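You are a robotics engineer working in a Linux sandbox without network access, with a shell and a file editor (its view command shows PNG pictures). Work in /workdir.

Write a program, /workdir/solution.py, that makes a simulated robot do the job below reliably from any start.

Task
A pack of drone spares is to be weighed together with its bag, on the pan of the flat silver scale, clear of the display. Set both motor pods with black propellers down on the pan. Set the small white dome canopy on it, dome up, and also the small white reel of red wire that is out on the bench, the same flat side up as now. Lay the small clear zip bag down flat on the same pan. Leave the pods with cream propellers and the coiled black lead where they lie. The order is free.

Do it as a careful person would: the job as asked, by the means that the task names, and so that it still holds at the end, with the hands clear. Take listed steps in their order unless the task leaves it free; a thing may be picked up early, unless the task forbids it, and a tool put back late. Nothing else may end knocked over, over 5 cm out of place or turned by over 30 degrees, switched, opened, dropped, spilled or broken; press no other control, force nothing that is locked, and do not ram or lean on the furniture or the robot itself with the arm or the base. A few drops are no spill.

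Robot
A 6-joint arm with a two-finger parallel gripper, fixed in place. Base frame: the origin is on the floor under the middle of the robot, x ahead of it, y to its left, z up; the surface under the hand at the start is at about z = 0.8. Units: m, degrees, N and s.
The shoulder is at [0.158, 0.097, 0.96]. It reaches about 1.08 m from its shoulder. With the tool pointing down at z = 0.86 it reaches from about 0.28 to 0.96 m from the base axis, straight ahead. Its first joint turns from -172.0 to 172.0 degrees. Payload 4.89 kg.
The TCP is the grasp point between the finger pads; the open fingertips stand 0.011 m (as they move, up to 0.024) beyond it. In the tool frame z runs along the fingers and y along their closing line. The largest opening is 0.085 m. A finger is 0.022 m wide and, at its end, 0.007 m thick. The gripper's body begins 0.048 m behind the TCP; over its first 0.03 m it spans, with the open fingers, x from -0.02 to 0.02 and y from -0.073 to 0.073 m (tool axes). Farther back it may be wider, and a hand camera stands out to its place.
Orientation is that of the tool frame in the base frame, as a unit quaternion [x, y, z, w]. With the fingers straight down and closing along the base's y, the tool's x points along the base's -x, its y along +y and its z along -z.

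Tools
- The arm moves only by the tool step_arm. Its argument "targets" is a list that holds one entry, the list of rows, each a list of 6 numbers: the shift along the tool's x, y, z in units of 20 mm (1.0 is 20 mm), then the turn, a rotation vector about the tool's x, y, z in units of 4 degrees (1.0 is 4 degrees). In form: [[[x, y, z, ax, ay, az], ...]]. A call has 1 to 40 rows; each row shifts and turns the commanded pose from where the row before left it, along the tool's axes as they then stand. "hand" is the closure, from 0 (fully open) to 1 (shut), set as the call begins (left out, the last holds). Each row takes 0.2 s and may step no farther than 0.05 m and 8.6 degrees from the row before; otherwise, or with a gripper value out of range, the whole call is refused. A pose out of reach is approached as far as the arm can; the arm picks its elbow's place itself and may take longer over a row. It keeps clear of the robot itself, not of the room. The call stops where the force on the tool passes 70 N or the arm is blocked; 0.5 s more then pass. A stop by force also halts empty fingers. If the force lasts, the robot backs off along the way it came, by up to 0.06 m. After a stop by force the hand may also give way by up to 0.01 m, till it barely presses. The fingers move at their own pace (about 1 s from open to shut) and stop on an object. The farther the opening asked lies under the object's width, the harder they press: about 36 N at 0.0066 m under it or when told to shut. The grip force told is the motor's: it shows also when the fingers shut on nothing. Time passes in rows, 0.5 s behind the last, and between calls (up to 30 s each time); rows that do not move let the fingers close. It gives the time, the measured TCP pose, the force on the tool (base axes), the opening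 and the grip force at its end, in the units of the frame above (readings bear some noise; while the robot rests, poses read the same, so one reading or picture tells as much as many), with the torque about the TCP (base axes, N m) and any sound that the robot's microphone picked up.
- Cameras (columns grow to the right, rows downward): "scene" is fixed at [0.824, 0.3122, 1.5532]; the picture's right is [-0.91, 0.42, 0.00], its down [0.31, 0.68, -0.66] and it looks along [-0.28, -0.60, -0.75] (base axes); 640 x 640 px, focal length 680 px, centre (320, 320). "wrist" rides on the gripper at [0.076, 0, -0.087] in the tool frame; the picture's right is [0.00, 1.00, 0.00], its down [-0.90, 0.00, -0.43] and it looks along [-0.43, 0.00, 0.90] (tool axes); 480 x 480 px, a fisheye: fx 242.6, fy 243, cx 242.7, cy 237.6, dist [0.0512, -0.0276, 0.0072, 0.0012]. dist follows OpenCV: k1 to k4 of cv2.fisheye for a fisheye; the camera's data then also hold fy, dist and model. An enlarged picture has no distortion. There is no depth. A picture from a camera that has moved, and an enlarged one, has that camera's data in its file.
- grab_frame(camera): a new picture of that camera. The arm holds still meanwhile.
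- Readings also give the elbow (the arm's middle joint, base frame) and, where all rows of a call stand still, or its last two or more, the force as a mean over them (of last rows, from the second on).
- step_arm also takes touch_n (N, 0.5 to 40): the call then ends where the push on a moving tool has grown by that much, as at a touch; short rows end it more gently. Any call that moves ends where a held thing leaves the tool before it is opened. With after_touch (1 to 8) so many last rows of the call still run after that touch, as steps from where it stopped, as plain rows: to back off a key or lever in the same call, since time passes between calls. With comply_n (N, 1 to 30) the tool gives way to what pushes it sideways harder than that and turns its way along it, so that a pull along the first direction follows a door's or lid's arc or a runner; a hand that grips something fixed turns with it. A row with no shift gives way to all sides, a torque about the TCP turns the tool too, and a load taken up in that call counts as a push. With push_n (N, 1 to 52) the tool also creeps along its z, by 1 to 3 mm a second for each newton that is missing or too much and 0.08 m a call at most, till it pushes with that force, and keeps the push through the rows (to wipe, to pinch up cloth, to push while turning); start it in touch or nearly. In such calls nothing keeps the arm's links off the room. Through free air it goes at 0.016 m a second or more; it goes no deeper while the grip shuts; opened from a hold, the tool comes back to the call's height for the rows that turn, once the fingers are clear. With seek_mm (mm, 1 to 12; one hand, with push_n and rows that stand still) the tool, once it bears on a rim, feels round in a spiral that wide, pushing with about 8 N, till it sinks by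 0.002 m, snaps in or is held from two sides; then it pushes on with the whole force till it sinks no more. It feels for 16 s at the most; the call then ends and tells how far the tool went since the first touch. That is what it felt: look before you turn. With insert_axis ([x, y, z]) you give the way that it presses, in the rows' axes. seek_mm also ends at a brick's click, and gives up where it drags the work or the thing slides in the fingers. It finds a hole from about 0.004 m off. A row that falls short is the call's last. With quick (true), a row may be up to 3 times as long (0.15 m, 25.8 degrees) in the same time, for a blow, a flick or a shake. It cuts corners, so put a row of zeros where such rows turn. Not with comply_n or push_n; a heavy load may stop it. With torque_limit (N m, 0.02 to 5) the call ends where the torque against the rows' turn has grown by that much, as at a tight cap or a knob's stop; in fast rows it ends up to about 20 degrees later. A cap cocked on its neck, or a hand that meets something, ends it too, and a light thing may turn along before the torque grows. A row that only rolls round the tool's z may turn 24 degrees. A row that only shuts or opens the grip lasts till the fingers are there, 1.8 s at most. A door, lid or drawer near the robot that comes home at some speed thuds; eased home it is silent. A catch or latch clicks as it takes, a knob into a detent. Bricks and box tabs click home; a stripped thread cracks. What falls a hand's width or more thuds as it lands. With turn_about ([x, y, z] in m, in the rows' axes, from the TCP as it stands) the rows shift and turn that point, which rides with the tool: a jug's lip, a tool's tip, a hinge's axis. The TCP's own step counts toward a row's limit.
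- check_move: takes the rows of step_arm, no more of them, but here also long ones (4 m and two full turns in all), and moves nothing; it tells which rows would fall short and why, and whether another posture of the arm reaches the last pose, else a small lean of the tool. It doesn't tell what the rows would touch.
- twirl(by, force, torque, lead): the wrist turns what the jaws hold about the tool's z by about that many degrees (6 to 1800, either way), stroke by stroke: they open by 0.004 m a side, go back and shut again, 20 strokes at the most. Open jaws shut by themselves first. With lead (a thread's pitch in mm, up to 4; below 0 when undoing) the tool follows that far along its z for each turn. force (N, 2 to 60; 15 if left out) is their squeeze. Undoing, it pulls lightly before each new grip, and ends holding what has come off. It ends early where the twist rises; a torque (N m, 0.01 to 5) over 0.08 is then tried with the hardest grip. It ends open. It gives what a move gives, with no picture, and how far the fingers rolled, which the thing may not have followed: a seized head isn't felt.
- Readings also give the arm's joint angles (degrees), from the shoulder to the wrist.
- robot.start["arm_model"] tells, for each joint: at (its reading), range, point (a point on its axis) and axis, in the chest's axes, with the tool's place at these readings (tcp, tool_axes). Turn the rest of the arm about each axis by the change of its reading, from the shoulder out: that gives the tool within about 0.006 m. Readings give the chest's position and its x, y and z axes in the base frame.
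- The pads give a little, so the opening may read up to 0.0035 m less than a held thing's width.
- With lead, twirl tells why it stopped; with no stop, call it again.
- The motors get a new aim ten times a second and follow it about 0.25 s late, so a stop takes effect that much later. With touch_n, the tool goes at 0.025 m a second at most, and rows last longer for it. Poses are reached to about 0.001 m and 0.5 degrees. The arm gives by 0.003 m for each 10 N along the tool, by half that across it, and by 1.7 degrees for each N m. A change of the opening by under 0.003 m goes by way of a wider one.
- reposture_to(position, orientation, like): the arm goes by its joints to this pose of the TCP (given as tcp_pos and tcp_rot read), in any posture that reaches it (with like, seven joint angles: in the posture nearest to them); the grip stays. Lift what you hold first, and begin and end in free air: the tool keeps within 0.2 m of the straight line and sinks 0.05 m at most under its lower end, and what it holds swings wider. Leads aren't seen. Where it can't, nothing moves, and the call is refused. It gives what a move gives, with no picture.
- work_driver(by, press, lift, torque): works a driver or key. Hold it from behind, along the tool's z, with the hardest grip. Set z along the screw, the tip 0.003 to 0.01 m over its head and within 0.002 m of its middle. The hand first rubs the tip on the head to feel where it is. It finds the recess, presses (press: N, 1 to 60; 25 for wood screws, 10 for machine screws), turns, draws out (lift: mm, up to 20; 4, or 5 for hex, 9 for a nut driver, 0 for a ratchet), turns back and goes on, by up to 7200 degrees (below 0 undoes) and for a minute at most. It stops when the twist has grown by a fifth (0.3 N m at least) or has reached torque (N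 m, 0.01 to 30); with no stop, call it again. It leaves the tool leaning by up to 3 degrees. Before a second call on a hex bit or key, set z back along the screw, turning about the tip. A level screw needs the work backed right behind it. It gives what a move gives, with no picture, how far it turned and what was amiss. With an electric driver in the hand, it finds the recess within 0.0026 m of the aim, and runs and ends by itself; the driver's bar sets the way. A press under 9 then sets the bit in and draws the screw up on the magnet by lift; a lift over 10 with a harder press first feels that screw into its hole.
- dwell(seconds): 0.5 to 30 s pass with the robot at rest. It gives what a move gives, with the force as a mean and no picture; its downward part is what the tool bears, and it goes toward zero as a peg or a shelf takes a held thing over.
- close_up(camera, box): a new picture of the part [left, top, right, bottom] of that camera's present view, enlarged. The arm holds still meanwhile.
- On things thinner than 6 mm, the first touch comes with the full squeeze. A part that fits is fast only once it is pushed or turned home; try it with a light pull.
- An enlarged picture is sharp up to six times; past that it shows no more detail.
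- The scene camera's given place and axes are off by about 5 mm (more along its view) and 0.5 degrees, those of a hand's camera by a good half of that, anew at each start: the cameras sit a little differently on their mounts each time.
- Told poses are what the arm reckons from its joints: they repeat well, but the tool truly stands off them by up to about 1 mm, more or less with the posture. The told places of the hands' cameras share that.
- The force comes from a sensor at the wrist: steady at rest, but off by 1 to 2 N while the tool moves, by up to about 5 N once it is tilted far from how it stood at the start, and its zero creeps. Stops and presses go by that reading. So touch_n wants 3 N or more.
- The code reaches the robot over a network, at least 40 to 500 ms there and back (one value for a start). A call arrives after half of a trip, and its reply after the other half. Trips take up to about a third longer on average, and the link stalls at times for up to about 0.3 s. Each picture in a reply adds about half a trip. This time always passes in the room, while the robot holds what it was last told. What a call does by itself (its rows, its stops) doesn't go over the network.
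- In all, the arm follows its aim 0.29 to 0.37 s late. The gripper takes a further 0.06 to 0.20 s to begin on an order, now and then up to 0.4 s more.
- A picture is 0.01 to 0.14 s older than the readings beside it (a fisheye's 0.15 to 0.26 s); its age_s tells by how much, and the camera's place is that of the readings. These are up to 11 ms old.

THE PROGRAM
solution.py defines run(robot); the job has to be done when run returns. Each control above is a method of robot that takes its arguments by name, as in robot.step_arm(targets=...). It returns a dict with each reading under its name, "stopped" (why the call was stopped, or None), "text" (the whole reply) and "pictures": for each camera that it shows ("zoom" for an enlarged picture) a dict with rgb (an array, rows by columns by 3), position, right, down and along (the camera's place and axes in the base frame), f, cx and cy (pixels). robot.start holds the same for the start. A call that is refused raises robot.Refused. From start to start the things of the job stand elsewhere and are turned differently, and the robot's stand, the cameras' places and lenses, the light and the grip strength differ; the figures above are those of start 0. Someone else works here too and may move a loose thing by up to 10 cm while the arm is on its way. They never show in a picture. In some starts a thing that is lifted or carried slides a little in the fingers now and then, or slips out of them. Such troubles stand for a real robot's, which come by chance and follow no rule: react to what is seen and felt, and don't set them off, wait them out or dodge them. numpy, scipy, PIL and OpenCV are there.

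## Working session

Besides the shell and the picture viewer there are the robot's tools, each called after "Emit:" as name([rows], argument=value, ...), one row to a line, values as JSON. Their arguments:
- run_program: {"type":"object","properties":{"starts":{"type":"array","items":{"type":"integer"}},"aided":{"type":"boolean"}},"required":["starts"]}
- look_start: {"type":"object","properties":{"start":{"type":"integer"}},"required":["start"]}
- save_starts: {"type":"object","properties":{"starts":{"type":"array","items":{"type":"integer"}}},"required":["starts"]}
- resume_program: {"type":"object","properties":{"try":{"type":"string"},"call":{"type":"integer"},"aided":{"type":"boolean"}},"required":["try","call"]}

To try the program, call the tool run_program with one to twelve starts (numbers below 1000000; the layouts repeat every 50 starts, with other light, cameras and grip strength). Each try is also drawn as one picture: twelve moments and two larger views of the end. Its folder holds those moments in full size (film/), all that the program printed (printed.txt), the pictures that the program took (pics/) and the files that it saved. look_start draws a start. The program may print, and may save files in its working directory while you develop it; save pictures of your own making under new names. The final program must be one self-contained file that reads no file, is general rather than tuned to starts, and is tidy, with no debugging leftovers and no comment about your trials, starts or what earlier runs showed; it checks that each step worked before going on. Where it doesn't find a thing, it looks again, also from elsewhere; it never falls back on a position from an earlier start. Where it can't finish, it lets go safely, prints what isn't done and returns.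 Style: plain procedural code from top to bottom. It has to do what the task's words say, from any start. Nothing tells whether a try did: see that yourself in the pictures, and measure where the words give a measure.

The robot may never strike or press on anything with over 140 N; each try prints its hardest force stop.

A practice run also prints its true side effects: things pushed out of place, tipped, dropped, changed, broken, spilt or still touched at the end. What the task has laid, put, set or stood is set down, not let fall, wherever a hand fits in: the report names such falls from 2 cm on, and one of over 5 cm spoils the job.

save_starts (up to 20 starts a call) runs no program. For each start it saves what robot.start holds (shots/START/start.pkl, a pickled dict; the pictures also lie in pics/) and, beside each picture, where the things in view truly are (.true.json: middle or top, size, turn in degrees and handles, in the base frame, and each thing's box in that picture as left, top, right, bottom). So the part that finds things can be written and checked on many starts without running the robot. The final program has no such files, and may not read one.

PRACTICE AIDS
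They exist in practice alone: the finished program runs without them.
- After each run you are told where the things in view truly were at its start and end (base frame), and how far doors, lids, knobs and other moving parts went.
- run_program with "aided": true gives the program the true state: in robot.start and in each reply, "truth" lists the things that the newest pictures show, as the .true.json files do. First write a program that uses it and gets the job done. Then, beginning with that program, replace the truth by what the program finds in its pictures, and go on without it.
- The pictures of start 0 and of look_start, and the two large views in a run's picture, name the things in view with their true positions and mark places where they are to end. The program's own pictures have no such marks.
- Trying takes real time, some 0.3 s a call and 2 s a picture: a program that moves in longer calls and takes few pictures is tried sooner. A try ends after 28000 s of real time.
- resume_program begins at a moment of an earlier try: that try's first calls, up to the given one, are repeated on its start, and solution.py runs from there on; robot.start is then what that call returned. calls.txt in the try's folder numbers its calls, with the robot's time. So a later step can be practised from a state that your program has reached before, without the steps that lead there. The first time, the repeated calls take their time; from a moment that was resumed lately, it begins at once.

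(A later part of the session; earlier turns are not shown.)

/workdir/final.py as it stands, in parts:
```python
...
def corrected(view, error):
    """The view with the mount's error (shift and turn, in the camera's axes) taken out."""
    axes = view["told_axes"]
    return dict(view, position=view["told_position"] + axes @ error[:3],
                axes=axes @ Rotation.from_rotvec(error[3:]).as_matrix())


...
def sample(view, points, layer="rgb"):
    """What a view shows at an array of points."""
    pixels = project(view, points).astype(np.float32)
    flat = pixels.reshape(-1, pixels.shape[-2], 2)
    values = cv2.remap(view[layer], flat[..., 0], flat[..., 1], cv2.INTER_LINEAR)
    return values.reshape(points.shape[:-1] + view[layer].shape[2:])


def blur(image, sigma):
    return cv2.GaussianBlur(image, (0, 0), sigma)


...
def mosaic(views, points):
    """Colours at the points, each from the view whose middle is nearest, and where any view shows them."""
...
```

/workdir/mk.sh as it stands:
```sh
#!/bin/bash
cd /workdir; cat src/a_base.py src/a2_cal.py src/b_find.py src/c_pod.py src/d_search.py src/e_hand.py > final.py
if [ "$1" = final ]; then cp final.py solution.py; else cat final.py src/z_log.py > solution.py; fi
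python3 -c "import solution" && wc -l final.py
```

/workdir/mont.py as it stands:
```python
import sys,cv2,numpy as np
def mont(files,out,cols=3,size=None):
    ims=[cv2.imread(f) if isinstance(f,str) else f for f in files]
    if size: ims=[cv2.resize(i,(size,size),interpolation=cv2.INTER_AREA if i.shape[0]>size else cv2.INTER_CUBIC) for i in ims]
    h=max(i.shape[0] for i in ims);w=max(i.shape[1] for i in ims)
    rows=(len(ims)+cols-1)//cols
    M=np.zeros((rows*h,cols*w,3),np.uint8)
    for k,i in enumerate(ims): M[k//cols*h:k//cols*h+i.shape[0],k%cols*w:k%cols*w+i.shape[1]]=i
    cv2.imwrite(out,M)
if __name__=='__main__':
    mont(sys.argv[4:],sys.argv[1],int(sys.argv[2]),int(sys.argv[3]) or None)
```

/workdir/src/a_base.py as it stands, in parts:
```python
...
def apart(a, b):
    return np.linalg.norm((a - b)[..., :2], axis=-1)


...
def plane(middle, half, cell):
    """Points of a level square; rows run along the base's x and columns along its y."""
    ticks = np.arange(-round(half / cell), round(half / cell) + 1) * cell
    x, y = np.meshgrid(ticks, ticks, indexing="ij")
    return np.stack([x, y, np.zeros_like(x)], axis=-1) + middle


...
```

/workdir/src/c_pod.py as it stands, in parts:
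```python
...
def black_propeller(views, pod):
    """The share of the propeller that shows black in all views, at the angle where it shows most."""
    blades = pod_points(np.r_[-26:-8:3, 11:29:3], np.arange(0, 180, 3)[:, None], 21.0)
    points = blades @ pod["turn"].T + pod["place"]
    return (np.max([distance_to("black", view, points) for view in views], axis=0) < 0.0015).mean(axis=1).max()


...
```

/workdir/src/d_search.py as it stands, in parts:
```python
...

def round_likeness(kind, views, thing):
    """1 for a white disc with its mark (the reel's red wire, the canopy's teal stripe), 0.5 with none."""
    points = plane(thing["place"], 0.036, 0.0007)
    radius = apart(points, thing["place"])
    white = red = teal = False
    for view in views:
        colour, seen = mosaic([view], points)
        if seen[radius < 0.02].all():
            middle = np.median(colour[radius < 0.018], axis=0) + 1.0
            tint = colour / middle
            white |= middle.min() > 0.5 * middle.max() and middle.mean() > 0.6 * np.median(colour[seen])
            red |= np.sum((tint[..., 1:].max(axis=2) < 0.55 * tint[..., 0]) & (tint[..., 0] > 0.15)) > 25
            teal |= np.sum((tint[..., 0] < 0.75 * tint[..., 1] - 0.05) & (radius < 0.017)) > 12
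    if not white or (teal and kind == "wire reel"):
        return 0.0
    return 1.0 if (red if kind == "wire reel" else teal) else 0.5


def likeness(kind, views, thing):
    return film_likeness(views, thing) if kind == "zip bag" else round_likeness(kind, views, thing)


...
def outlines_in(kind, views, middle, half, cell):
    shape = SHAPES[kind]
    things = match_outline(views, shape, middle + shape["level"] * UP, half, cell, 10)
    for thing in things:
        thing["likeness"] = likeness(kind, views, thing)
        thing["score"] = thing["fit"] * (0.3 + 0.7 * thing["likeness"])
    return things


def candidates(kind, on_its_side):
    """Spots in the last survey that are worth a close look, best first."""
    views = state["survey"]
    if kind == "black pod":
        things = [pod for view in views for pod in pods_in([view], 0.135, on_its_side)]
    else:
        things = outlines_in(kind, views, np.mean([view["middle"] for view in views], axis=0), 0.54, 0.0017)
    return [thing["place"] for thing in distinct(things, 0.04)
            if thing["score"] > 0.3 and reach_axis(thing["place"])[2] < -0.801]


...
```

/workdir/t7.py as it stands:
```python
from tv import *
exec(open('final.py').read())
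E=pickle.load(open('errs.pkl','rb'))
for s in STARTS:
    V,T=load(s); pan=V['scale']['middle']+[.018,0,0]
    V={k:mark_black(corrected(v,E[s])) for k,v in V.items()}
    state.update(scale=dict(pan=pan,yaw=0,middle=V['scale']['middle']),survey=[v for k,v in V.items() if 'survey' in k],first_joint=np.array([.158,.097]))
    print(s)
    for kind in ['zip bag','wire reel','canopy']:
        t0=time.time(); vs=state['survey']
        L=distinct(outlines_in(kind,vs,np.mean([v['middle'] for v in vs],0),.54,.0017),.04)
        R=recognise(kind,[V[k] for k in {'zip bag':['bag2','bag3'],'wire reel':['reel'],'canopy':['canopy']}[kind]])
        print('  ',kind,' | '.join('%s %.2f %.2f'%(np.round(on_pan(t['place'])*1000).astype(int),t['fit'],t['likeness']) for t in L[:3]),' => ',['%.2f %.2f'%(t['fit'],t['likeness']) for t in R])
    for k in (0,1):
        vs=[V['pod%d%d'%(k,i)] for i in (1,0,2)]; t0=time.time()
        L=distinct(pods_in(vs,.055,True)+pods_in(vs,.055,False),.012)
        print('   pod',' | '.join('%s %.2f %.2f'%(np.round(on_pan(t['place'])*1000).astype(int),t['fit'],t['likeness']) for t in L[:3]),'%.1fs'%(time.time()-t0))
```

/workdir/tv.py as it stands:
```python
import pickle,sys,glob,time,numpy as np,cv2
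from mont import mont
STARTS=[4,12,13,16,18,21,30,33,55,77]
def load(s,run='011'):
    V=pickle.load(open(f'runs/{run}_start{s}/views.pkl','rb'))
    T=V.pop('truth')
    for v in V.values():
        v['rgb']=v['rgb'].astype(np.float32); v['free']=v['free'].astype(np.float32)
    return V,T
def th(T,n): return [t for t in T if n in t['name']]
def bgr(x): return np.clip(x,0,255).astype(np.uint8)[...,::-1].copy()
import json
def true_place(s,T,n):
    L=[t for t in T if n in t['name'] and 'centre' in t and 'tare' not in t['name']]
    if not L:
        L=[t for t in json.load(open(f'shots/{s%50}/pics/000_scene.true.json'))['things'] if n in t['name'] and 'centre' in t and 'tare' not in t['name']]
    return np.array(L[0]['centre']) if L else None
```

View /workdir/v/round.png

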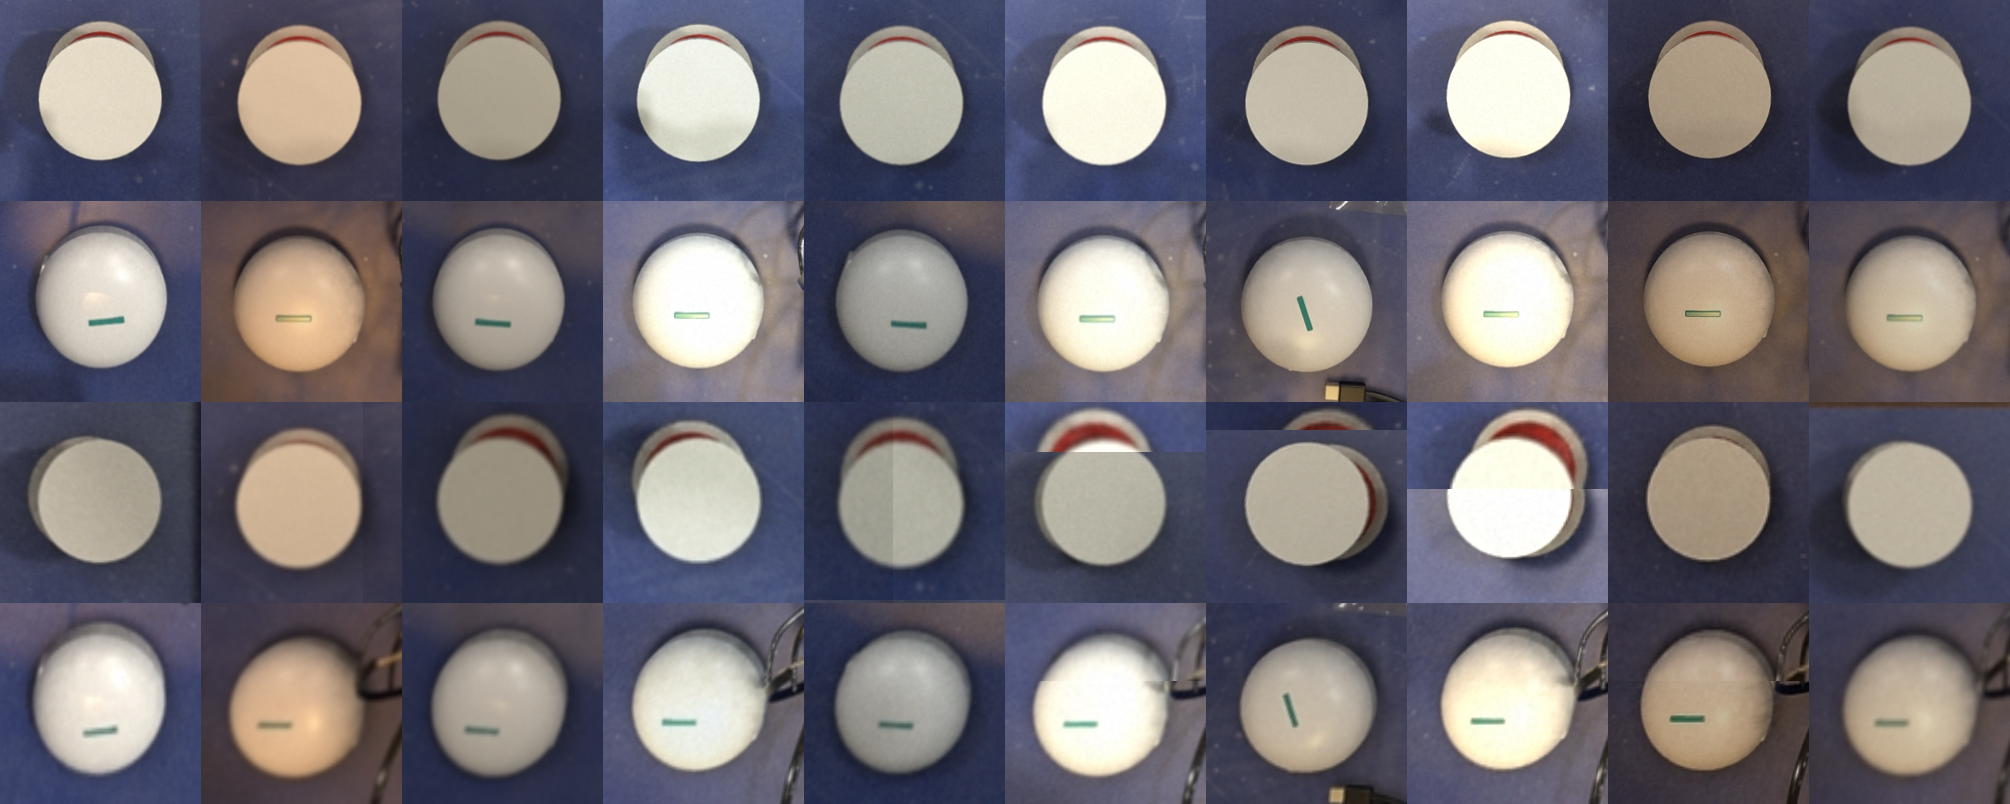

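```bash
cd /workdir && python3 - <<'EOF'
s=open('src/d_search.py').read()
a=s.index('def round_likeness'); b=s.index('def likeness')
s=s[:a]+'''def round_likeness(kind, views, thing):
    """1 for a plain white disc with its mark (the reel's red wire, the canopy's teal stripe), less with none."""
    points = plane(thing["place"], 0.036, 0.0007)
    inner = apart(points, thing["place"]) < 0.018
    white = red = teal = False
    for view in views:
        colour, seen = mosaic([view], points)
        if seen[inner].all():
            middle = np.median(colour[inner], axis=0) + 1.0
            tint = colour / middle
            white |= (middle.min() > 0.45 * middle.max() and middle[0] > 0.85 * middle[2]
                      and np.mean(np.abs(tint[inner].mean(axis=1) - 1.0) < 0.35) > 0.88)
            red |= np.sum((tint[..., 1:].max(axis=2) < 0.68 * tint[..., 0]) & (tint[..., 0] > 0.15)) > 15
            teal |= np.sum((tint[..., 0] < 0.88 * tint[..., 1]) & inner) > 12
    if not white or (teal and kind == "wire reel"):
        return 0.0
    return 1.0 if (red if kind == "wire reel" else teal) else 0.7


'''+s[b:]
s=s.replace('thing["score"] = thing["fit"] * (0.3 + 0.7 * thing["likeness"])','thing["score"] = thing["fit"] ** 2 * (0.3 + 0.7 * thing["likeness"])')
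s=s.replace('thing["score"] > 0.3 and','thing["score"] > 0.2 and')
open('src/d_search.py','w').write(s)
s=open('src/c_pod.py').read()
s=s.replace('''axis=0) < 0.0015).mean''','''axis=0) < 0.002).mean''')
open('src/c_pod.py','w').write(s)
EOF
./mk.sh; python3 t7.py | grep -v -e zip -e pod
```

```text
878 final.py
4
   wire reel [   2 -139] 0.97 0.70 | [329 212] 0.97 0.00 | [123 176] 0.81 0.00  =>  ['0.98 1.00']
   canopy [342 210] 0.97 1.00 | [   4 -136] 0.95 0.70 | [129 173] 0.83 0.00  =>  ['0.97 1.00']
12
   wire reel [ -60 -203] 0.97 0.70 | [ 71 -64] 0.63 0.70 | [131 178] 0.87 0.00  =>  ['0.98 1.00']
   canopy [242 110] 0.95 1.00 | [ -55 -204] 0.98 0.70 | [134 173] 0.87 0.00  =>  []
13
   wire reel [ -46 -297] 0.96 1.00 | [327 146] 0.98 0.00 | [402 117] 0.55 0.70  =>  ['0.98 1.00']
   canopy [338 142] 0.98 1.00 | [ -47 -299] 0.77 0.70 | [122 360] 0.53 0.70  =>  ['0.98 1.00']
16
   wire reel [-131 -171] 0.95 1.00 | [232 115] 0.97 0.00 | [124 175] 0.82 0.00  =>  ['0.98 1.00']
   canopy [241 109] 0.97 1.00 | [-125 -169] 0.92 0.70 | [130 172] 0.84 0.00  =>  ['0.97 1.00']
18
   wire reel [   8 -228] 0.96 1.00 | [331 132] 0.98 0.00 | [130 175] 0.86 0.00  =>  ['0.98 1.00']
   canopy [340 127] 0.98 1.00 | [   7 -227] 0.81 0.70 | [418 108] 0.55 1.00  =>  ['0.97 1.00']
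21
   wire reel [  10 -159] 0.96 1.00 | [235 114] 0.94 0.00 | [404 117] 0.56 0.70  =>  ['0.98 1.00']
   canopy [242 110] 0.95 1.00 | [  11 -158] 0.77 0.70 | [417 107] 0.60 0.70  =>  ['0.97 1.00']
30
   wire reel [ -31 -334] 0.95 1.00 | [ 62 149] 0.94 0.00 | [170 496] 0.80 0.00  =>  ['0.98 1.00']
   canopy [ 67 143] 0.97 1.00 | [ -32 -339] 0.91 0.70 | [177 504] 0.81 0.00  =>  ['0.98 1.00']
33
   wire reel [ -55 -339] 0.92 0.70 | [232 117] 0.97 0.00 | [124 177] 0.82 0.00  =>  ['0.98 1.00']
   canopy [241 111] 0.97 1.00 | [ -56 -343] 0.80 0.70 | [129 173] 0.84 0.00  =>  ['0.97 1.00']
55
   wire reel [-125 -257] 0.97 0.70 | [233 116] 0.92 0.00 | [402 118] 0.53 0.70  =>  ['0.97 1.00']
   canopy [240 110] 0.96 1.00 | [-121 -258] 0.97 0.70 | [418 112] 0.53 0.70  =>  ['0.97 1.00']
77
   wire reel [-142 -171] 0.98 0.70 | [236 117] 0.94 0.00 | [407 117] 0.57 0.70  =>  ['0.98 1.00']
   canopy [241 112] 0.96 1.00 | [-141 -168] 0.98 0.70 | [419 110] 0.56 0.70  =>  []
```

Emit:
run_program(starts=[0], aided=true)

```text
start 0: the program ran to its end; ended at 1036 s after 695 calls; force stops 0; side effects: none; picture: runs/012_start0/film.png
truly, at the start (base frame, m): black anticlockwise motor pod middle [0.842, -0.026, 0.818], turned 178.0 degrees; bench scale pan top [0.578, -0.2, 0.818], turned -90.0 degrees; black anticlockwise motor pod middle [0.789, 0.016, 0.821], turned 87.0 degrees; drone canopy middle [0.818, -0.089, 0.809], turned -90.0 degrees; wire reel middle [0.551, -0.471, 0.811], turned 58.0 degrees; zip bag middle [0.567, -0.016, 0.804], its own corners [[0.522, 0.017, 0.805], [0.516, -0.041, 0.806], [0.61, -0.05, 0.804], [0.615, 0.008, 0.805]], 100% lying open; bench scale tare button middle [0.474, -0.255, 0.819], slid to -0.0 (shut 0.0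, open 0.002); bench scale middle [0.56, -0.2, 0.809], turned -90.0 degrees; arm card middle [0.732, -0.174, 0.801], turned -88.0 degrees; throttle dial middle [0.8, -0.37, 0.852], turned to 0.0 degrees (shut 0.0, open 120.0); flight cell middle [0.718, -0.496, 0.804], turned -7.0 degrees; thrust stand middle [0.83, -0.33, 0.846], turned -90.0 degrees; micro plug middle [0.678, -0.044, 0.802], turned -93.0 degrees; thrust stand switch middle [0.866, -0.282, 0.841], turned to 0.0 degrees (shut 0.0, open 24.0); charging lead middle [0.707, -0.03, 0.801]; flight cell middle [0.71, -0.552, 0.804], turned 6.0 degrees
truly, at the end (base frame, m): black anticlockwise motor pod middle [0.625, -0.245, 0.836], turned -85.0 degrees; bench scale pan top [0.578, -0.2, 0.818], turned -90.0 degrees; black anticlockwise motor pod middle [0.625, -0.172, 0.839], turned 51.0 degrees; drone canopy middle [0.598, -0.2, 0.827], turned -33.0 degrees; wire reel middle [0.533, -0.252, 0.829], turned 138.0 degrees; zip bag middle [0.56, -0.15, 0.824], its own corners [[0.515, -0.183, 0.82], [0.569, -0.205, 0.823], [0.603, -0.117, 0.828], [0.552, -0.102, 0.824]], 99% lying open; bench scale tare button middle [0.474, -0.255, 0.819], slid to -0.0 (shut 0.0, open 0.002); bench scale middle [0.56, -0.2, 0.809], turned -90.0 degrees; propeller middle [0.641, -0.236, 0.823], turned to 0.0 degrees (shut 0.0, open 360.0); propeller middle [0.641, -0.16, 0.823], turned to -0.6 degrees (shut 0.0, open 360.0); arm card middle [0.732, -0.174, 0.801], turned -88.0 degrees; micro plug middle [0.678, -0.044, 0.802], turned -93.0 degrees; throttle dial middle [0.8, -0.37, 0.852], turned to 0.0 degrees (shut 0.0, open 120.0); charging lead middle [0.707, -0.03, 0.801]; USB plug middle [0.718, -0.026, 0.803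], turned -124.0 degrees; thrust stand middle [0.83, -0.33, 0.846], turned -90.0 degrees
truly, parts that move: bench scale tare button slides from 0 (shut) to 2 (open) mm: -0 at the start, -0 to -0 on the way, -0 at the end; throttle dial turns from 0 (shut) to 120 (open) degrees: 0 at the start, 0 to 0 on the way, 0 at the end; thrust stand switch turns from 0 (shut) to 24 (open) degrees: 0 at the start, 0 to 0 on the way, 0 at the end; propeller turns from 0 (shut) to 360 (open) degrees: 0 at the start, -0.6 to 0 on the way, 0 at the end; guide cover turns from 0 (shut) to 178 (open) degrees: -0 at the start, -0 to -0 on the way, -0 at the end; propeller turns from 0 (shut) to 360 (open) degrees: 0 at the start, 0 to 0 on the way, 0 at the end; propeller turns from 0 (shut) to 360 (open) degrees: 1.3 at the start, 1.3 to 1.3 on the way, 1.3 at the end; propeller turns from 0 (shut) to 360 (open) degrees: 0 at the start, 0 to 0 on the way, 0 at the end
e v45 zip bag: [0.7382, -0.7702, 0.804] fit 0.62 like 0.62 pan [160, -571] yaw 84.7 || next [0.7144, -0.771, 0.804] fit 0.64 like 0.45 pan [136, -571]
[874.8] still_there True yaw -50 lean 0 turn 5
[880.5] feel_to False short 77.4 mm gap 0.0107
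[880.5] pinch False gap 0.0107 grip 0
[884.2] transfer zip bag [0.56, -0.15, 0.824] (0.99, 0.832)
[890.2] recognise v46 zip bag: [0.7142, -0.7682, 0.804] fit 0.68 like 0.62 pan [136, -568] yaw -90.0 || next [0.7379, -0.7697, 0.804] fit 0.61 like 0.62 pan [159, -570]
[893.6] still_there True yaw -45 lean 0 turn 0
[899.4] feel_to False short 72.5 mm gap 0.0101
[899.4] pinch False gap 0.0101 grip 0
[902.9] transfer zip bag [0.56, -0.15, 0.824] (0.99, 0.832)
[906.8] scale_near True ([0.5782, -0.1998, 0.818], np.float64(0.0))
[918.8] recognise v47 wire reel: [0.5339, -0.2511, 0.84] fit 0.97 like 1.00 pan [-44, -51] || next [0.5896, -0.1981, 0.84] fit 0.60 like 0.00 pan [11, 2]
[920.7] scale_near True ([0.5783, -0.1998, 0.818], np.float64(-0.0))
[930.5] recognise v48 canopy: [0.5992, -0.198, 0.825] fit 0.94 like 1.00 pan [21, 2] || next [0.5347, -0.2502, 0.825] fit 0.60 like 0.70 pan [-44, -50]
[932.7] scale_near True ([0.5782, -0.1998, 0.818], np.float64(0.0))
[942.6] recognise v49 black pod:  || next [0.6227, -0.2367, 0.8243] fit 0.82 like 0.58 pan [44, -37] hd -0 up [0.78, -0.63, -0.08]
[949.4] recognise v50 black pod: [0.6222, -0.236, 0.8259] fit 0.82 like 0.75 pan [44, -36] hd 0 up [0.77, -0.64, -0.07] || next 
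[952.6] scale_near True ([0.5783, -0.1998, 0.818], np.float64(-0.0))
[952.6] candidates black pod [44, 38] 1.16 | [40, -29] 1.03 | [131, 188] 0.83 | [413, -144] 0.75
[963.6] recognise v51 black pod:  || next [0.622, -0.1598, 0.8255] fit 0.80 like 0.58 pan [44, 40] hd -0 up [0.77, -0.63, -0.09]
[980.7] survey v52
[980.7] candidates black pod [47, -46] 1.11 | [47, 49] 1.08 | [107, 174] 0.85 | [462, -155] 0.79
[989.3] recognise v53 black pod:  || next [0.6216, -0.1593, 0.8266] fit 0.80 like 0.67 pan [43, 40] hd -0 up [0.76, -0.64, -0.08]
[995.5] recognise v54 black pod:  || next [0.7086, -0.0153, 0.8231] fit 0.55 like 0.92 pan [130, 184] hd -103 up [0.16, 0.13, -0.98]
[1013.5] survey v55
[1013.5] candidates black pod [44, -38] 1.20 | [45, 55] 1.01 | [167, 462] 0.95 | [105, 181] 0.94
[1031.5] recognise v56 black pod: [0.6224, -0.1594, 0.8256] fit 0.84 like 1.00 pan [44, 40] hd -0 up [0.77, -0.64, -0.06] || next [0.6472, -0.1936, 0.8256] fit 0.48 like 0.50 pan [69, 6] hd 75 up [0.79, 0.61, -0.06]
Not done: zip bag
```

```bash
cd /workdir && cut -c1-230 runs/012_start0/printed.txt | head -130
```

```text
[ 16.8] survey v01
[ 29.7] mount_error [ 0.2  0.5 -4.8] [ 0.1   0.09 -0.19] left 0.05 n 1732
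[ 34.3] scale_near True ([0.5788, -0.1998, 0.818], np.float64(-0.0))
[ 34.3] candidates zip bag [-12, 184] 0.55 | [-206, 191] 0.21 | [253, -361] 0.21 | [151, -555] 0.19
[ 48.0] recognise v02 zip bag: [0.5669, -0.0153, 0.804] fit 0.73 like 0.99 pan [-12, 184] yaw -5.5 || next [0.5493, 0.0046, 0.804] fit 0.39 like 0.56 pan [-30, 204]
[ 51.3] still_there True yaw -51 lean 0 turn 96
[ 57.6] step STOPPED stopped in row 6: the force on the tool changed by as much as was asked; the commanded pose now lies on the row's line, as far along as the tool got at [0.6051, -0.0003, 0.8249] gap 0.0105
[ 58.7] step STOPPED stopped in row 2: the force on the tool changed by as much as was asked; the commanded pose now lies on the row's line, as far along as the tool got at [0.605, -0.0003, 0.8249] gap 0.0105
[ 58.7] feel_to True short 8.6 mm gap 0.0105
[ 66.5] pinch True gap 0.0013 grip 11
[ 72.5] step STOPPED stopped in row 14: the held thing left the tool; the commanded pose is now the measured one at [0.5357, -0.1576, 0.9225] gap 0.0000
[ 72.5] carry False gap 0.0000 grip 0
[ 72.5] transfer zip bag [0.56, -0.15, 0.824] (0.99, 0.831)
[ 79.0] recognise v03 zip bag:  || next [0.5611, -0.1494, 0.822] fit 0.36 like 0.86 pan [-18, 50]
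[ 86.0] recognise v04 zip bag:  || next [0.5336, -0.2506, 0.822] fit 0.36 like 0.62 pan [-45, -51]
[103.4] survey v05
[103.4] candidates zip bag [399, 500] 0.30 | [-206, -94] 0.24 | [253, -367] 0.22 | [456, 261] 0.12
[116.7] recognise v06 zip bag: [0.9713, 0.2819, 0.804] fit 0.55 like 0.70 pan [392, 482] yaw -89.9 || next [1.0062, 0.2799, 0.804] fit 0.28 like 0.52 pan [427, 480]
[119.7] still_there False yaw 45 lean 0 turn -0
[119.7] transfer zip bag [0.56, -0.15, 0.824] (0.99, 0.831)
[126.8] recognise v07 zip bag: [0.9723, 0.2819, 0.804] fit 0.54 like 0.66 pan [393, 482] yaw -90.0 || next [0.9717, 0.2588, 0.804] fit 0.52 like 0.51 pan [393, 459]
[130.1] still_there False yaw -45 lean 0 turn 180
[130.1] transfer zip bag [0.56, -0.15, 0.824] (0.99, 0.831)
[137.1] recognise v08 zip bag:  || next [0.9715, 0.2811, 0.804] fit 0.54 like 0.55 pan [392, 481]
[144.5] recognise v09 zip bag:  || next [0.9643, 0.2889, 0.804] fit 0.52 like 0.23 pan [385, 489]
[163.8] survey v10
[163.8] candidates zip bag [136, -577] 0.39 | [228, -577] 0.35 | [-83, 55] 0.31 | [414, -251] 0.29
[174.3] recognise v11 zip bag: [0.7382, -0.7698, 0.804] fit 0.61 like 0.61 pan [160, -570] yaw 83.4 || next [0.715, -0.7689, 0.804] fit 0.64 like 0.34 pan [137, -569]
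[177.8] still_there False yaw -52 lean 0 turn -173
[177.8] transfer zip bag [0.56, -0.15, 0.824] (0.99, 0.831)
[184.4] recognise v12 zip bag: [0.7142, -0.7678, 0.804] fit 0.68 like 0.64 pan [136, -568] yaw -90.0 || next [0.7173, -0.7808, 0.804] fit 0.65 like 0.53 pan [139, -581]
[187.4] still_there True yaw 45 lean 0 turn 180
[192.9] feel_to False short 103.2 mm gap 0.0101
[192.9] pinch False gap 0.0101 grip 0
[196.3] transfer zip bag [0.56, -0.15, 0.824] (0.99, 0.831)
[202.4] recognise v13 zip bag: [0.7385, -0.7702, 0.804] fit 0.63 like 0.62 pan [160, -570] yaw 84.1 || next [0.7147, -0.7712, 0.804] fit 0.65 like 0.47 pan [136, -571]
solution.py:916: RuntimeWarning: invalid value encountered in arccos
  _wrap('still_there', lambda r, t, g: '%s yaw %.0f lean %.0f turn %.0f' % (r, yaw_of(g['frame']), np.degrees(np.arccos(-g['frame'][2, 2])), g['turn']))
[205.6] still_there False yaw 39 lean nan turn -174
[205.6] transfer zip bag [0.56, -0.15, 0.824] (0.99, 0.831)
[211.6] recognise v14 zip bag: [0.7145, -0.7682, 0.804] fit 0.67 like 0.57 pan [136, -568] yaw -90.0 || next [0.738, -0.7696, 0.804] fit 0.60 like 0.62 pan [160, -570]
[215.0] still_there True yaw -45 lean 0 turn 180
[220.4] feel_to False short 85.9 mm gap 0.0111
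[220.4] pinch False gap 0.0111 grip 0
[224.1] transfer zip bag [0.56, -0.15, 0.824] (0.99, 0.831)
[230.3] recognise v15 zip bag: [0.7383, -0.7698, 0.804] fit 0.63 like 0.61 pan [160, -570] yaw 84.7 || next [0.7146, -0.7681, 0.804] fit 0.64 like 0.31 pan [136, -568]
[233.8] still_there False yaw -50 lean 0 turn -175
[233.8] transfer zip bag [0.56, -0.15, 0.824] (0.99, 0.831)
[238.7] scale_near True ([0.5783, -0.1998, 0.818], np.float64(-0.0))
[238.7] candidates wire reel [-27, -270] 0.82 | [129, 171] 0.21 | [415, -74] 0.21 | [523, 27] 0.21
[253.6] recognise v16 wire reel: [0.5518, -0.47, 0.822] fit 0.98 like 1.00 pan [-26, -270] || next [0.6141, -0.5411, 0.822] fit 0.17 like 0.00 pan [36, -341]
[255.6] still_there True yaw 10 lean 0 turn 80
[264.6] step STOPPED stopped in row 23: the force on the tool changed by as much as was asked; the commanded pose now lies on the row's line, as far along as the tool got at [0.5528, -0.4699, 0.819] gap 0.0584
[265.9] step STOPPED stopped in row 2: the force on the tool changed by as much as was asked; the commanded pose now lies on the row's line, as far along as the tool got at [0.5524, -0.4699, 0.819] gap 0.0584
[265.9] feel_to True short 3.1 mm gap 0.0584
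[269.3] close_on True gap 0.0433 grip 28
[279.2] step STOPPED stopped in row 10: the force on the tool changed by as much as was asked; the commanded pose now lies on the row's line, as far along as the tool got at [0.5328, -0.2504, 0.8413] gap 0.0433
[280.4] step STOPPED stopped in row 2: the force on the tool changed by as much as was asked; the commanded pose now lies on the row's line, as far along as the tool got at [0.5328, -0.2504, 0.8413] gap 0.0433
[280.4] feel_to True short 5.2 mm gap 0.0433
[280.4] carry True gap 0.0433 grip 28
[284.9] transfer wire reel [0.533, -0.252, 0.829] 0
[293.9] recognise v17 wire reel: [0.5341, -0.2511, 0.84] fit 0.97 like 1.00 pan [-44, -51] || next [0.4728, -0.2517, 0.84] fit 0.34 like 0.70 pan [-105, -52]
[295.8] scale_near True ([0.5783, -0.1998, 0.818], np.float64(-0.0))
[295.8] candidates canopy [241, 112] 0.89 | [-20, -268] 0.61 | [428, -64] 0.25 | [124, 360] 0.23
[309.9] recognise v18 canopy: [0.8192, -0.0876, 0.807] fit 0.97 like 1.00 pan [241, 112] || next [0.881, -0.022, 0.807] fit 0.41 like 0.00 pan [303, 178]
[313.4] still_there True yaw -70 lean 0 turn 70
[322.5] step STOPPED stopped in row 23: the force on the tool changed by as much as was asked; the commanded pose now lies on the row's line, as far along as the tool got at [0.8193, -0.0875, 0.8189] gap 0.0580
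[323.8] step STOPPED stopped in row 2: the force on the tool changed by as much as was asked; the commanded pose now lies on the row's line, as far along as the tool got at [0.8193, -0.0875, 0.8189] gap 0.0580
[323.8] feel_to True short 3.0 mm gap 0.0580
[327.3] close_on True gap 0.0468 grip 35
[337.1] step STOPPED stopped in row 10: the force on the tool changed by as much as was asked; the commanded pose now lies on the row's line, as far along as the tool got at [0.5967, -0.1996, 0.8418] gap 0.0456
[338.4] step STOPPED stopped in row 2: the force on the tool changed by as much as was asked; the commanded pose now lies on the row's line, as far along as the tool got at [0.5966, -0.1997, 0.8417] gap 0.0456
[338.4] feel_to True short 5.5 mm gap 0.0456
[338.4] carry True gap 0.0456 grip 22
[342.8] transfer drone can [0.598, -0.2, 0.827] 0
[349.6] recognise v19 canopy: [0.5995, -0.1979, 0.825] fit 0.94 like 1.00 pan [21, 2] || next [0.5346, -0.2503, 0.825] fit 0.58 like 0.70 pan [-44, -50]
[351.8] scale_near True ([0.5783, -0.1998, 0.818], np.float64(-0.0))
[351.8] candidates black pod [269, 176] 1.02 | [204, 224] 0.97 | [462, -155] 0.80 | [415, -144] 0.77
[364.8] recognise v20 black pod: [0.8501, -0.0226, 0.8072] fit 0.82 like 1.00 pan [272, 177] hd -96 up [0.79, -0.61, -0.11] || next [0.8443, 0.0171, 0.8065] fit 0.74 like 0.58 pan [266, 217] hd 89 up [0.76, -0.65, -0.07]
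[369.2] still_there True yaw -6 lean 6 turn 96
[378.4] feel_to False short 0.6 mm gap 0.0147
[380.4] close_on True gap 0.0032 grip 31
[391.0] step STOPPED stopped in row 11: the force on the tool changed by as much as was asked; the commanded pose now lies on the row's line, as far along as the tool got at [0.6487, -0.2259, 0.862] gap 0.0032
[392.3] step STOPPED stopped in row 2: the force on the tool changed by as much as was asked; the commanded pose now lies on the row's line, as far along as the tool got at [0.6492, -0.2257, 0.8612] gap 0.0032
[392.3] feel_to True short 3.5 mm gap 0.0032
[392.3] carry True gap 0.0032 grip 31
[396.7] transfer black ant [0.625, -0.245, 0.836] 95 ; black ant [0.789, 0.016, 0.821] 91
[405.5] recognise v21 black pod:  || next [0.6218, -0.2367, 0.8256] fit 0.82 like 0.58 pan [44, -37] hd 1 up [0.77, -0.63, -0.09]
[412.3] recognise v22 black pod: [0.6224, -0.2358, 0.8259] fit 0.82 like 0.75 pan [44, -36] hd -0 up [0.77, -0.64, -0.05] || next 
[415.8] scale_near True ([0.5783, -0.1998, 0.818], np.float64(-0.0))
[415.8] candidates black pod [269, 176] 1.02 | [204, 224] 0.97 | [462, -155] 0.80 | [415, -144] 0.77
[428.0] recognise v23 black pod:  || next [0.8442, 0.0164, 0.8076] fit 0.73 like 0.58 pan [266, 216] hd 90 up [0.76, -0.64, -0.09]
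[446.8] survey v24
[446.8] candidates black pod [45, -41] 1.11 | [203, 227] 1.02 | [105, 173] 0.85 | [266, 216] 0.77
[456.9] recognise v25 black pod: [0.7825, 0.0284, 0.8083] fit 0.78 like 1.00 pan [204, 228] hd 18 up [0.73, -0.68, -0.01] || next [0.7978, 0.0105, 0.8293] fit 0.52 like 1.00 pan [219, 210] hd 51 up [-0.59, 0.79, 0.17]
[461.7] still_there True yaw -72 lean 1 turn -18
[470.8] feel_to False short 0.8 mm gap 0.0145
[473.0] close_on True gap 0.0032 grip 31
[482.9] step STOPPED stopped in row 11: the force on the tool changed by as much as was asked; the commanded pose now lies on the row's line, as far along as the tool got at [0.6453, -0.1528, 0.8692] gap 0.0032
[484.1] step STOPPED stopped in row 3: the force on the tool changed by as much as was asked; the commanded pose now lies on the row's line, as far along as the tool got at [0.6453, -0.1527, 0.869] gap 0.0032
[484.1] feel_to True short 6.0 mm gap 0.0032
[484.1] carry True gap 0.0032 grip 31
[488.4] transfer black ant [0.625, -0.245, 0.836] 95 ; black ant [0.625, -0.172, 0.839] 95 ; white clo [0.778, -0.048, 0.816] 64
[496.0] recognise v26 black pod:  || next [0.6225, -0.1594, 0.8253] fit 0.80 like 0.58 pan [44, 40] hd -1 up [0.77, -0.63, -0.07]
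[503.2] recognise v27 black pod:  || next [0.6221, -0.1601, 0.8247] fit 0.77 like 0.67 pan [44, 40] hd 1 up [0.78, -0.62, -0.08]
[520.8] survey v28
[520.8] candidates black pod [43, -38] 1.22 | [438, 488] 0.99 | [42, 48] 0.93 | [111, 184] 0.89
[529.2] recognise v29 black pod:  || next [0.6222, -0.1597, 0.8252] fit 0.82 like 0.58 pan [44, 40] hd -0 up [0.77, -0.63, -0.08]
[545.9] survey v30
[545.9] candidates black pod [44, 38] 1.16 | [40, -29] 1.03 | [131, 188] 0.83 | [413, -144] 0.75
[554.3] recognise v31 black pod:  || next [0.6213, -0.1596, 0.8264] fit 0.81 like 0.67 pan [43, 40] hd 1 up [0.76, -0.64, -0.08]
[560.9] recognise v32 black pod: [0.7074, -0.0175, 0.8241] fit 0.64 like 0.92 pan [129, 182] hd -85 up [0.09, 0.04, -1.0] || next [0.6951, -0.0095, 0.8062] fit 0.52 like 0.92 pan [117, 190] hd -75 up [0.73, 0.68, -0.01]
[565.3] still_there True yaw -64 lean 0 turn 85
[574.4] feel_to False short -0.6 mm gap 0.0235
[576.6] close_on False gap 0.0000 grip 29
[580.5] transfer black ant [0.625, -0.245, 0.836] 95 ; black ant [0.625, -0.172, 0.839] 95 ; white clo [0.778, -0.048, 0.816] 64
[588.7] recognise v33 black pod: [0.7087, -0.0184, 0.8245] fit 0.64 like 0.92 pan [130, 181] hd -123 up [0.04, 0.07, -1.0] || next [0.6983, -0.0075, 0.8057] fit 0.50 like 0.83 pan [120, 192] hd -80 up [0.77, 0.62, -0.11]
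[593.3] still_there True yaw -63 lean 0 turn 123
[602.4] feel_to False short 0.9 mm gap 0.0244
[604.4] close_on False gap 0.0000 grip 27
[608.5] transfer black ant [0.625, -0.245, 0.836] 95 ; black ant [0.625, -0.172, 0.839] 95 ; white clo [0.778, -0.048, 0.816] 64
[616.7] recognise v34 black pod: [0.709, -0.0182, 0.8239] fit 0.65 like 0.92 pan [131, 182] hd -108 up [0.05, 0.05, -1.0] || next [0.6921, -0.0146, 0.8052] fit 0.61 like 0.50 pan [114, 185] hd 43 up [0.62, -0.76, 0.21]
[621.4] still_there True yaw -64 lean 0 turn 108
[630.5] feel_to False short 1.1 mm gap 0.0231
[632.5] close_on False gap 0.0000 grip 26
[636.6] transfer black ant [0.625, -0.245, 0.836] 95 ; black ant [0.625, -0.172, 0.839] 95 ; white clo [0.778, -0.048, 0.816] 64
[645.0] recognise v35 black pod: [0.7079, -0.0179, 0.8239] fit 0.63 like 0.92 pan [130, 182] hd -93 up [0.07, 0.04, -1.0] || next [0.693, -0.0144, 0.805] fit 0.59 like 0.50 pan [115, 185] hd 39 up [0.65, -0.74, 0.19]
[649.7] still_there True yaw -63 lean 0 turn 93
[658.9] feel_to False short -0.3 mm gap 0.0235
[660.9] close_on False gap 0.0000 grip 29
```

```bash
cd /workdir && cat >> tv.py <<'EOF'
def lv(run,n):
    f=glob.glob(f'runs/{run}/v{n:02d}_*.pkl')[0]; D=pickle.load(open(f,'rb'))
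    for v in D['views']: v['rgb']=v['rgb'].astype(np.float32); v['free']=v['free'].astype(np.float32)
    return D['scale'],D['views']
EOF
python3 - <<'EOF'
from tv import *
ims=[]
for n in (3,4,6,11): ims+=[bgr(v['rgb']) for v in lv('012_start0',n)[1]][:3 if n<5 else 1]
for n in (21,26,23,32): ims+=[bgr(v['rgb']) for v in lv('012_start0',n)[1]][:2]
mont(ims,'v/a.png',4)
EOF
```

```text
(no output)
```

View /workdir/v/a.png

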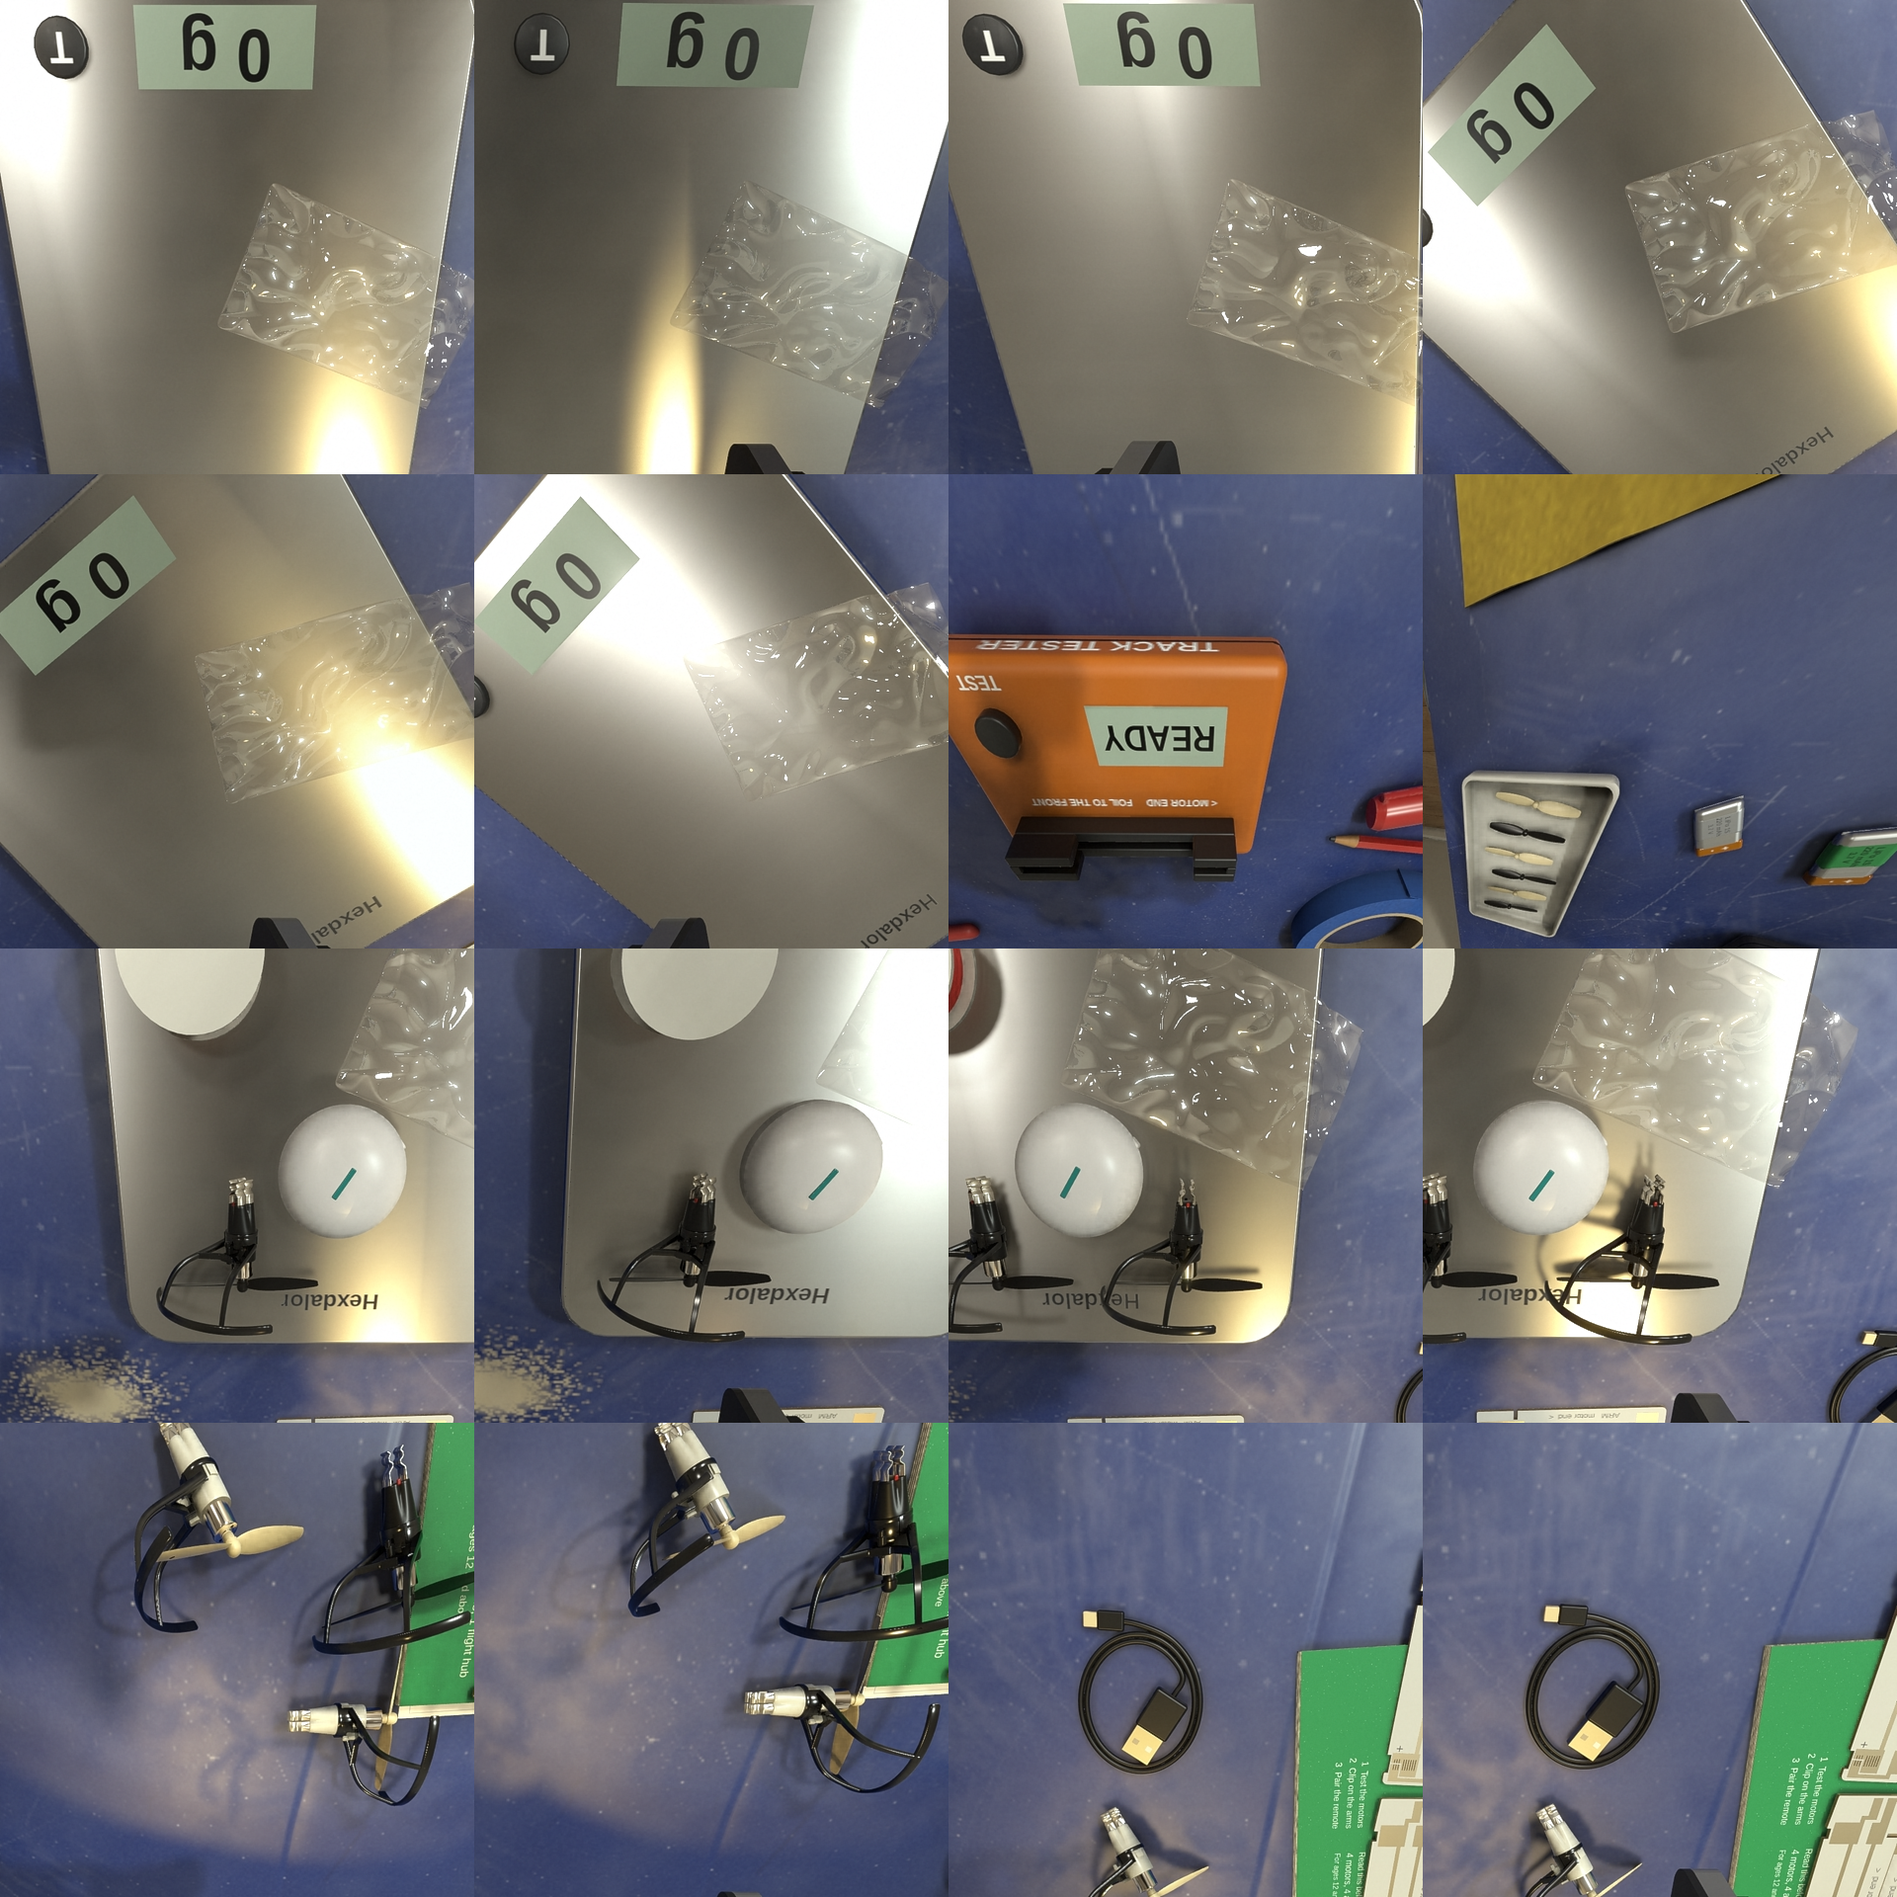

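```bash
cd /workdir && cat > t9.py <<'EOF'
from tv import *
exec(open('final.py').read())
E=pickle.load(open('errs.pkl','rb')); sets=[]
for n in (2,3,4,6,11,43,44):
    try: sets.append(lv('012_start0',n)[1])
    except: pass
for s in (55,33,13):
    V,T=load(s); sets.append([corrected(V[k],E[s]) for k in ('bag2','bag3')])
ims=[[],[],[]]
for vs in sets[:10]:
    P=plane(vs[0]['middle']-[0,0,.004 if vs[0]['middle'][2]>.805 else -.004],.1,.0005)
    D=[]
    for v in vs:
        g=np.log(sample(v,P).mean(2)+15); seen=cv2.erode(sample(v,P,'free'),np.ones((15,15)))>.99
        d=blur(g,.8)-cv2.medianBlur(blur(g,.8),5); d=blur(g,.8)-blur(g,2.5)
        D.append(np.abs(d)*seen)
    ims[0].append(bgr(mosaic(vs,P)[0]))
    m=np.max(D,0); ims[1].append(bgr(np.dstack([m*4000]*3))); ims[2].append(bgr(np.dstack([blur((m>.02).astype(np.float32),4)*255]*3)))
mont(ims[0][:5]+ims[1][:5]+ims[0][5:]+ims[1][5:],'v/a.png',5)
EOF
python3 t9.py
```

```text
(no output)
```

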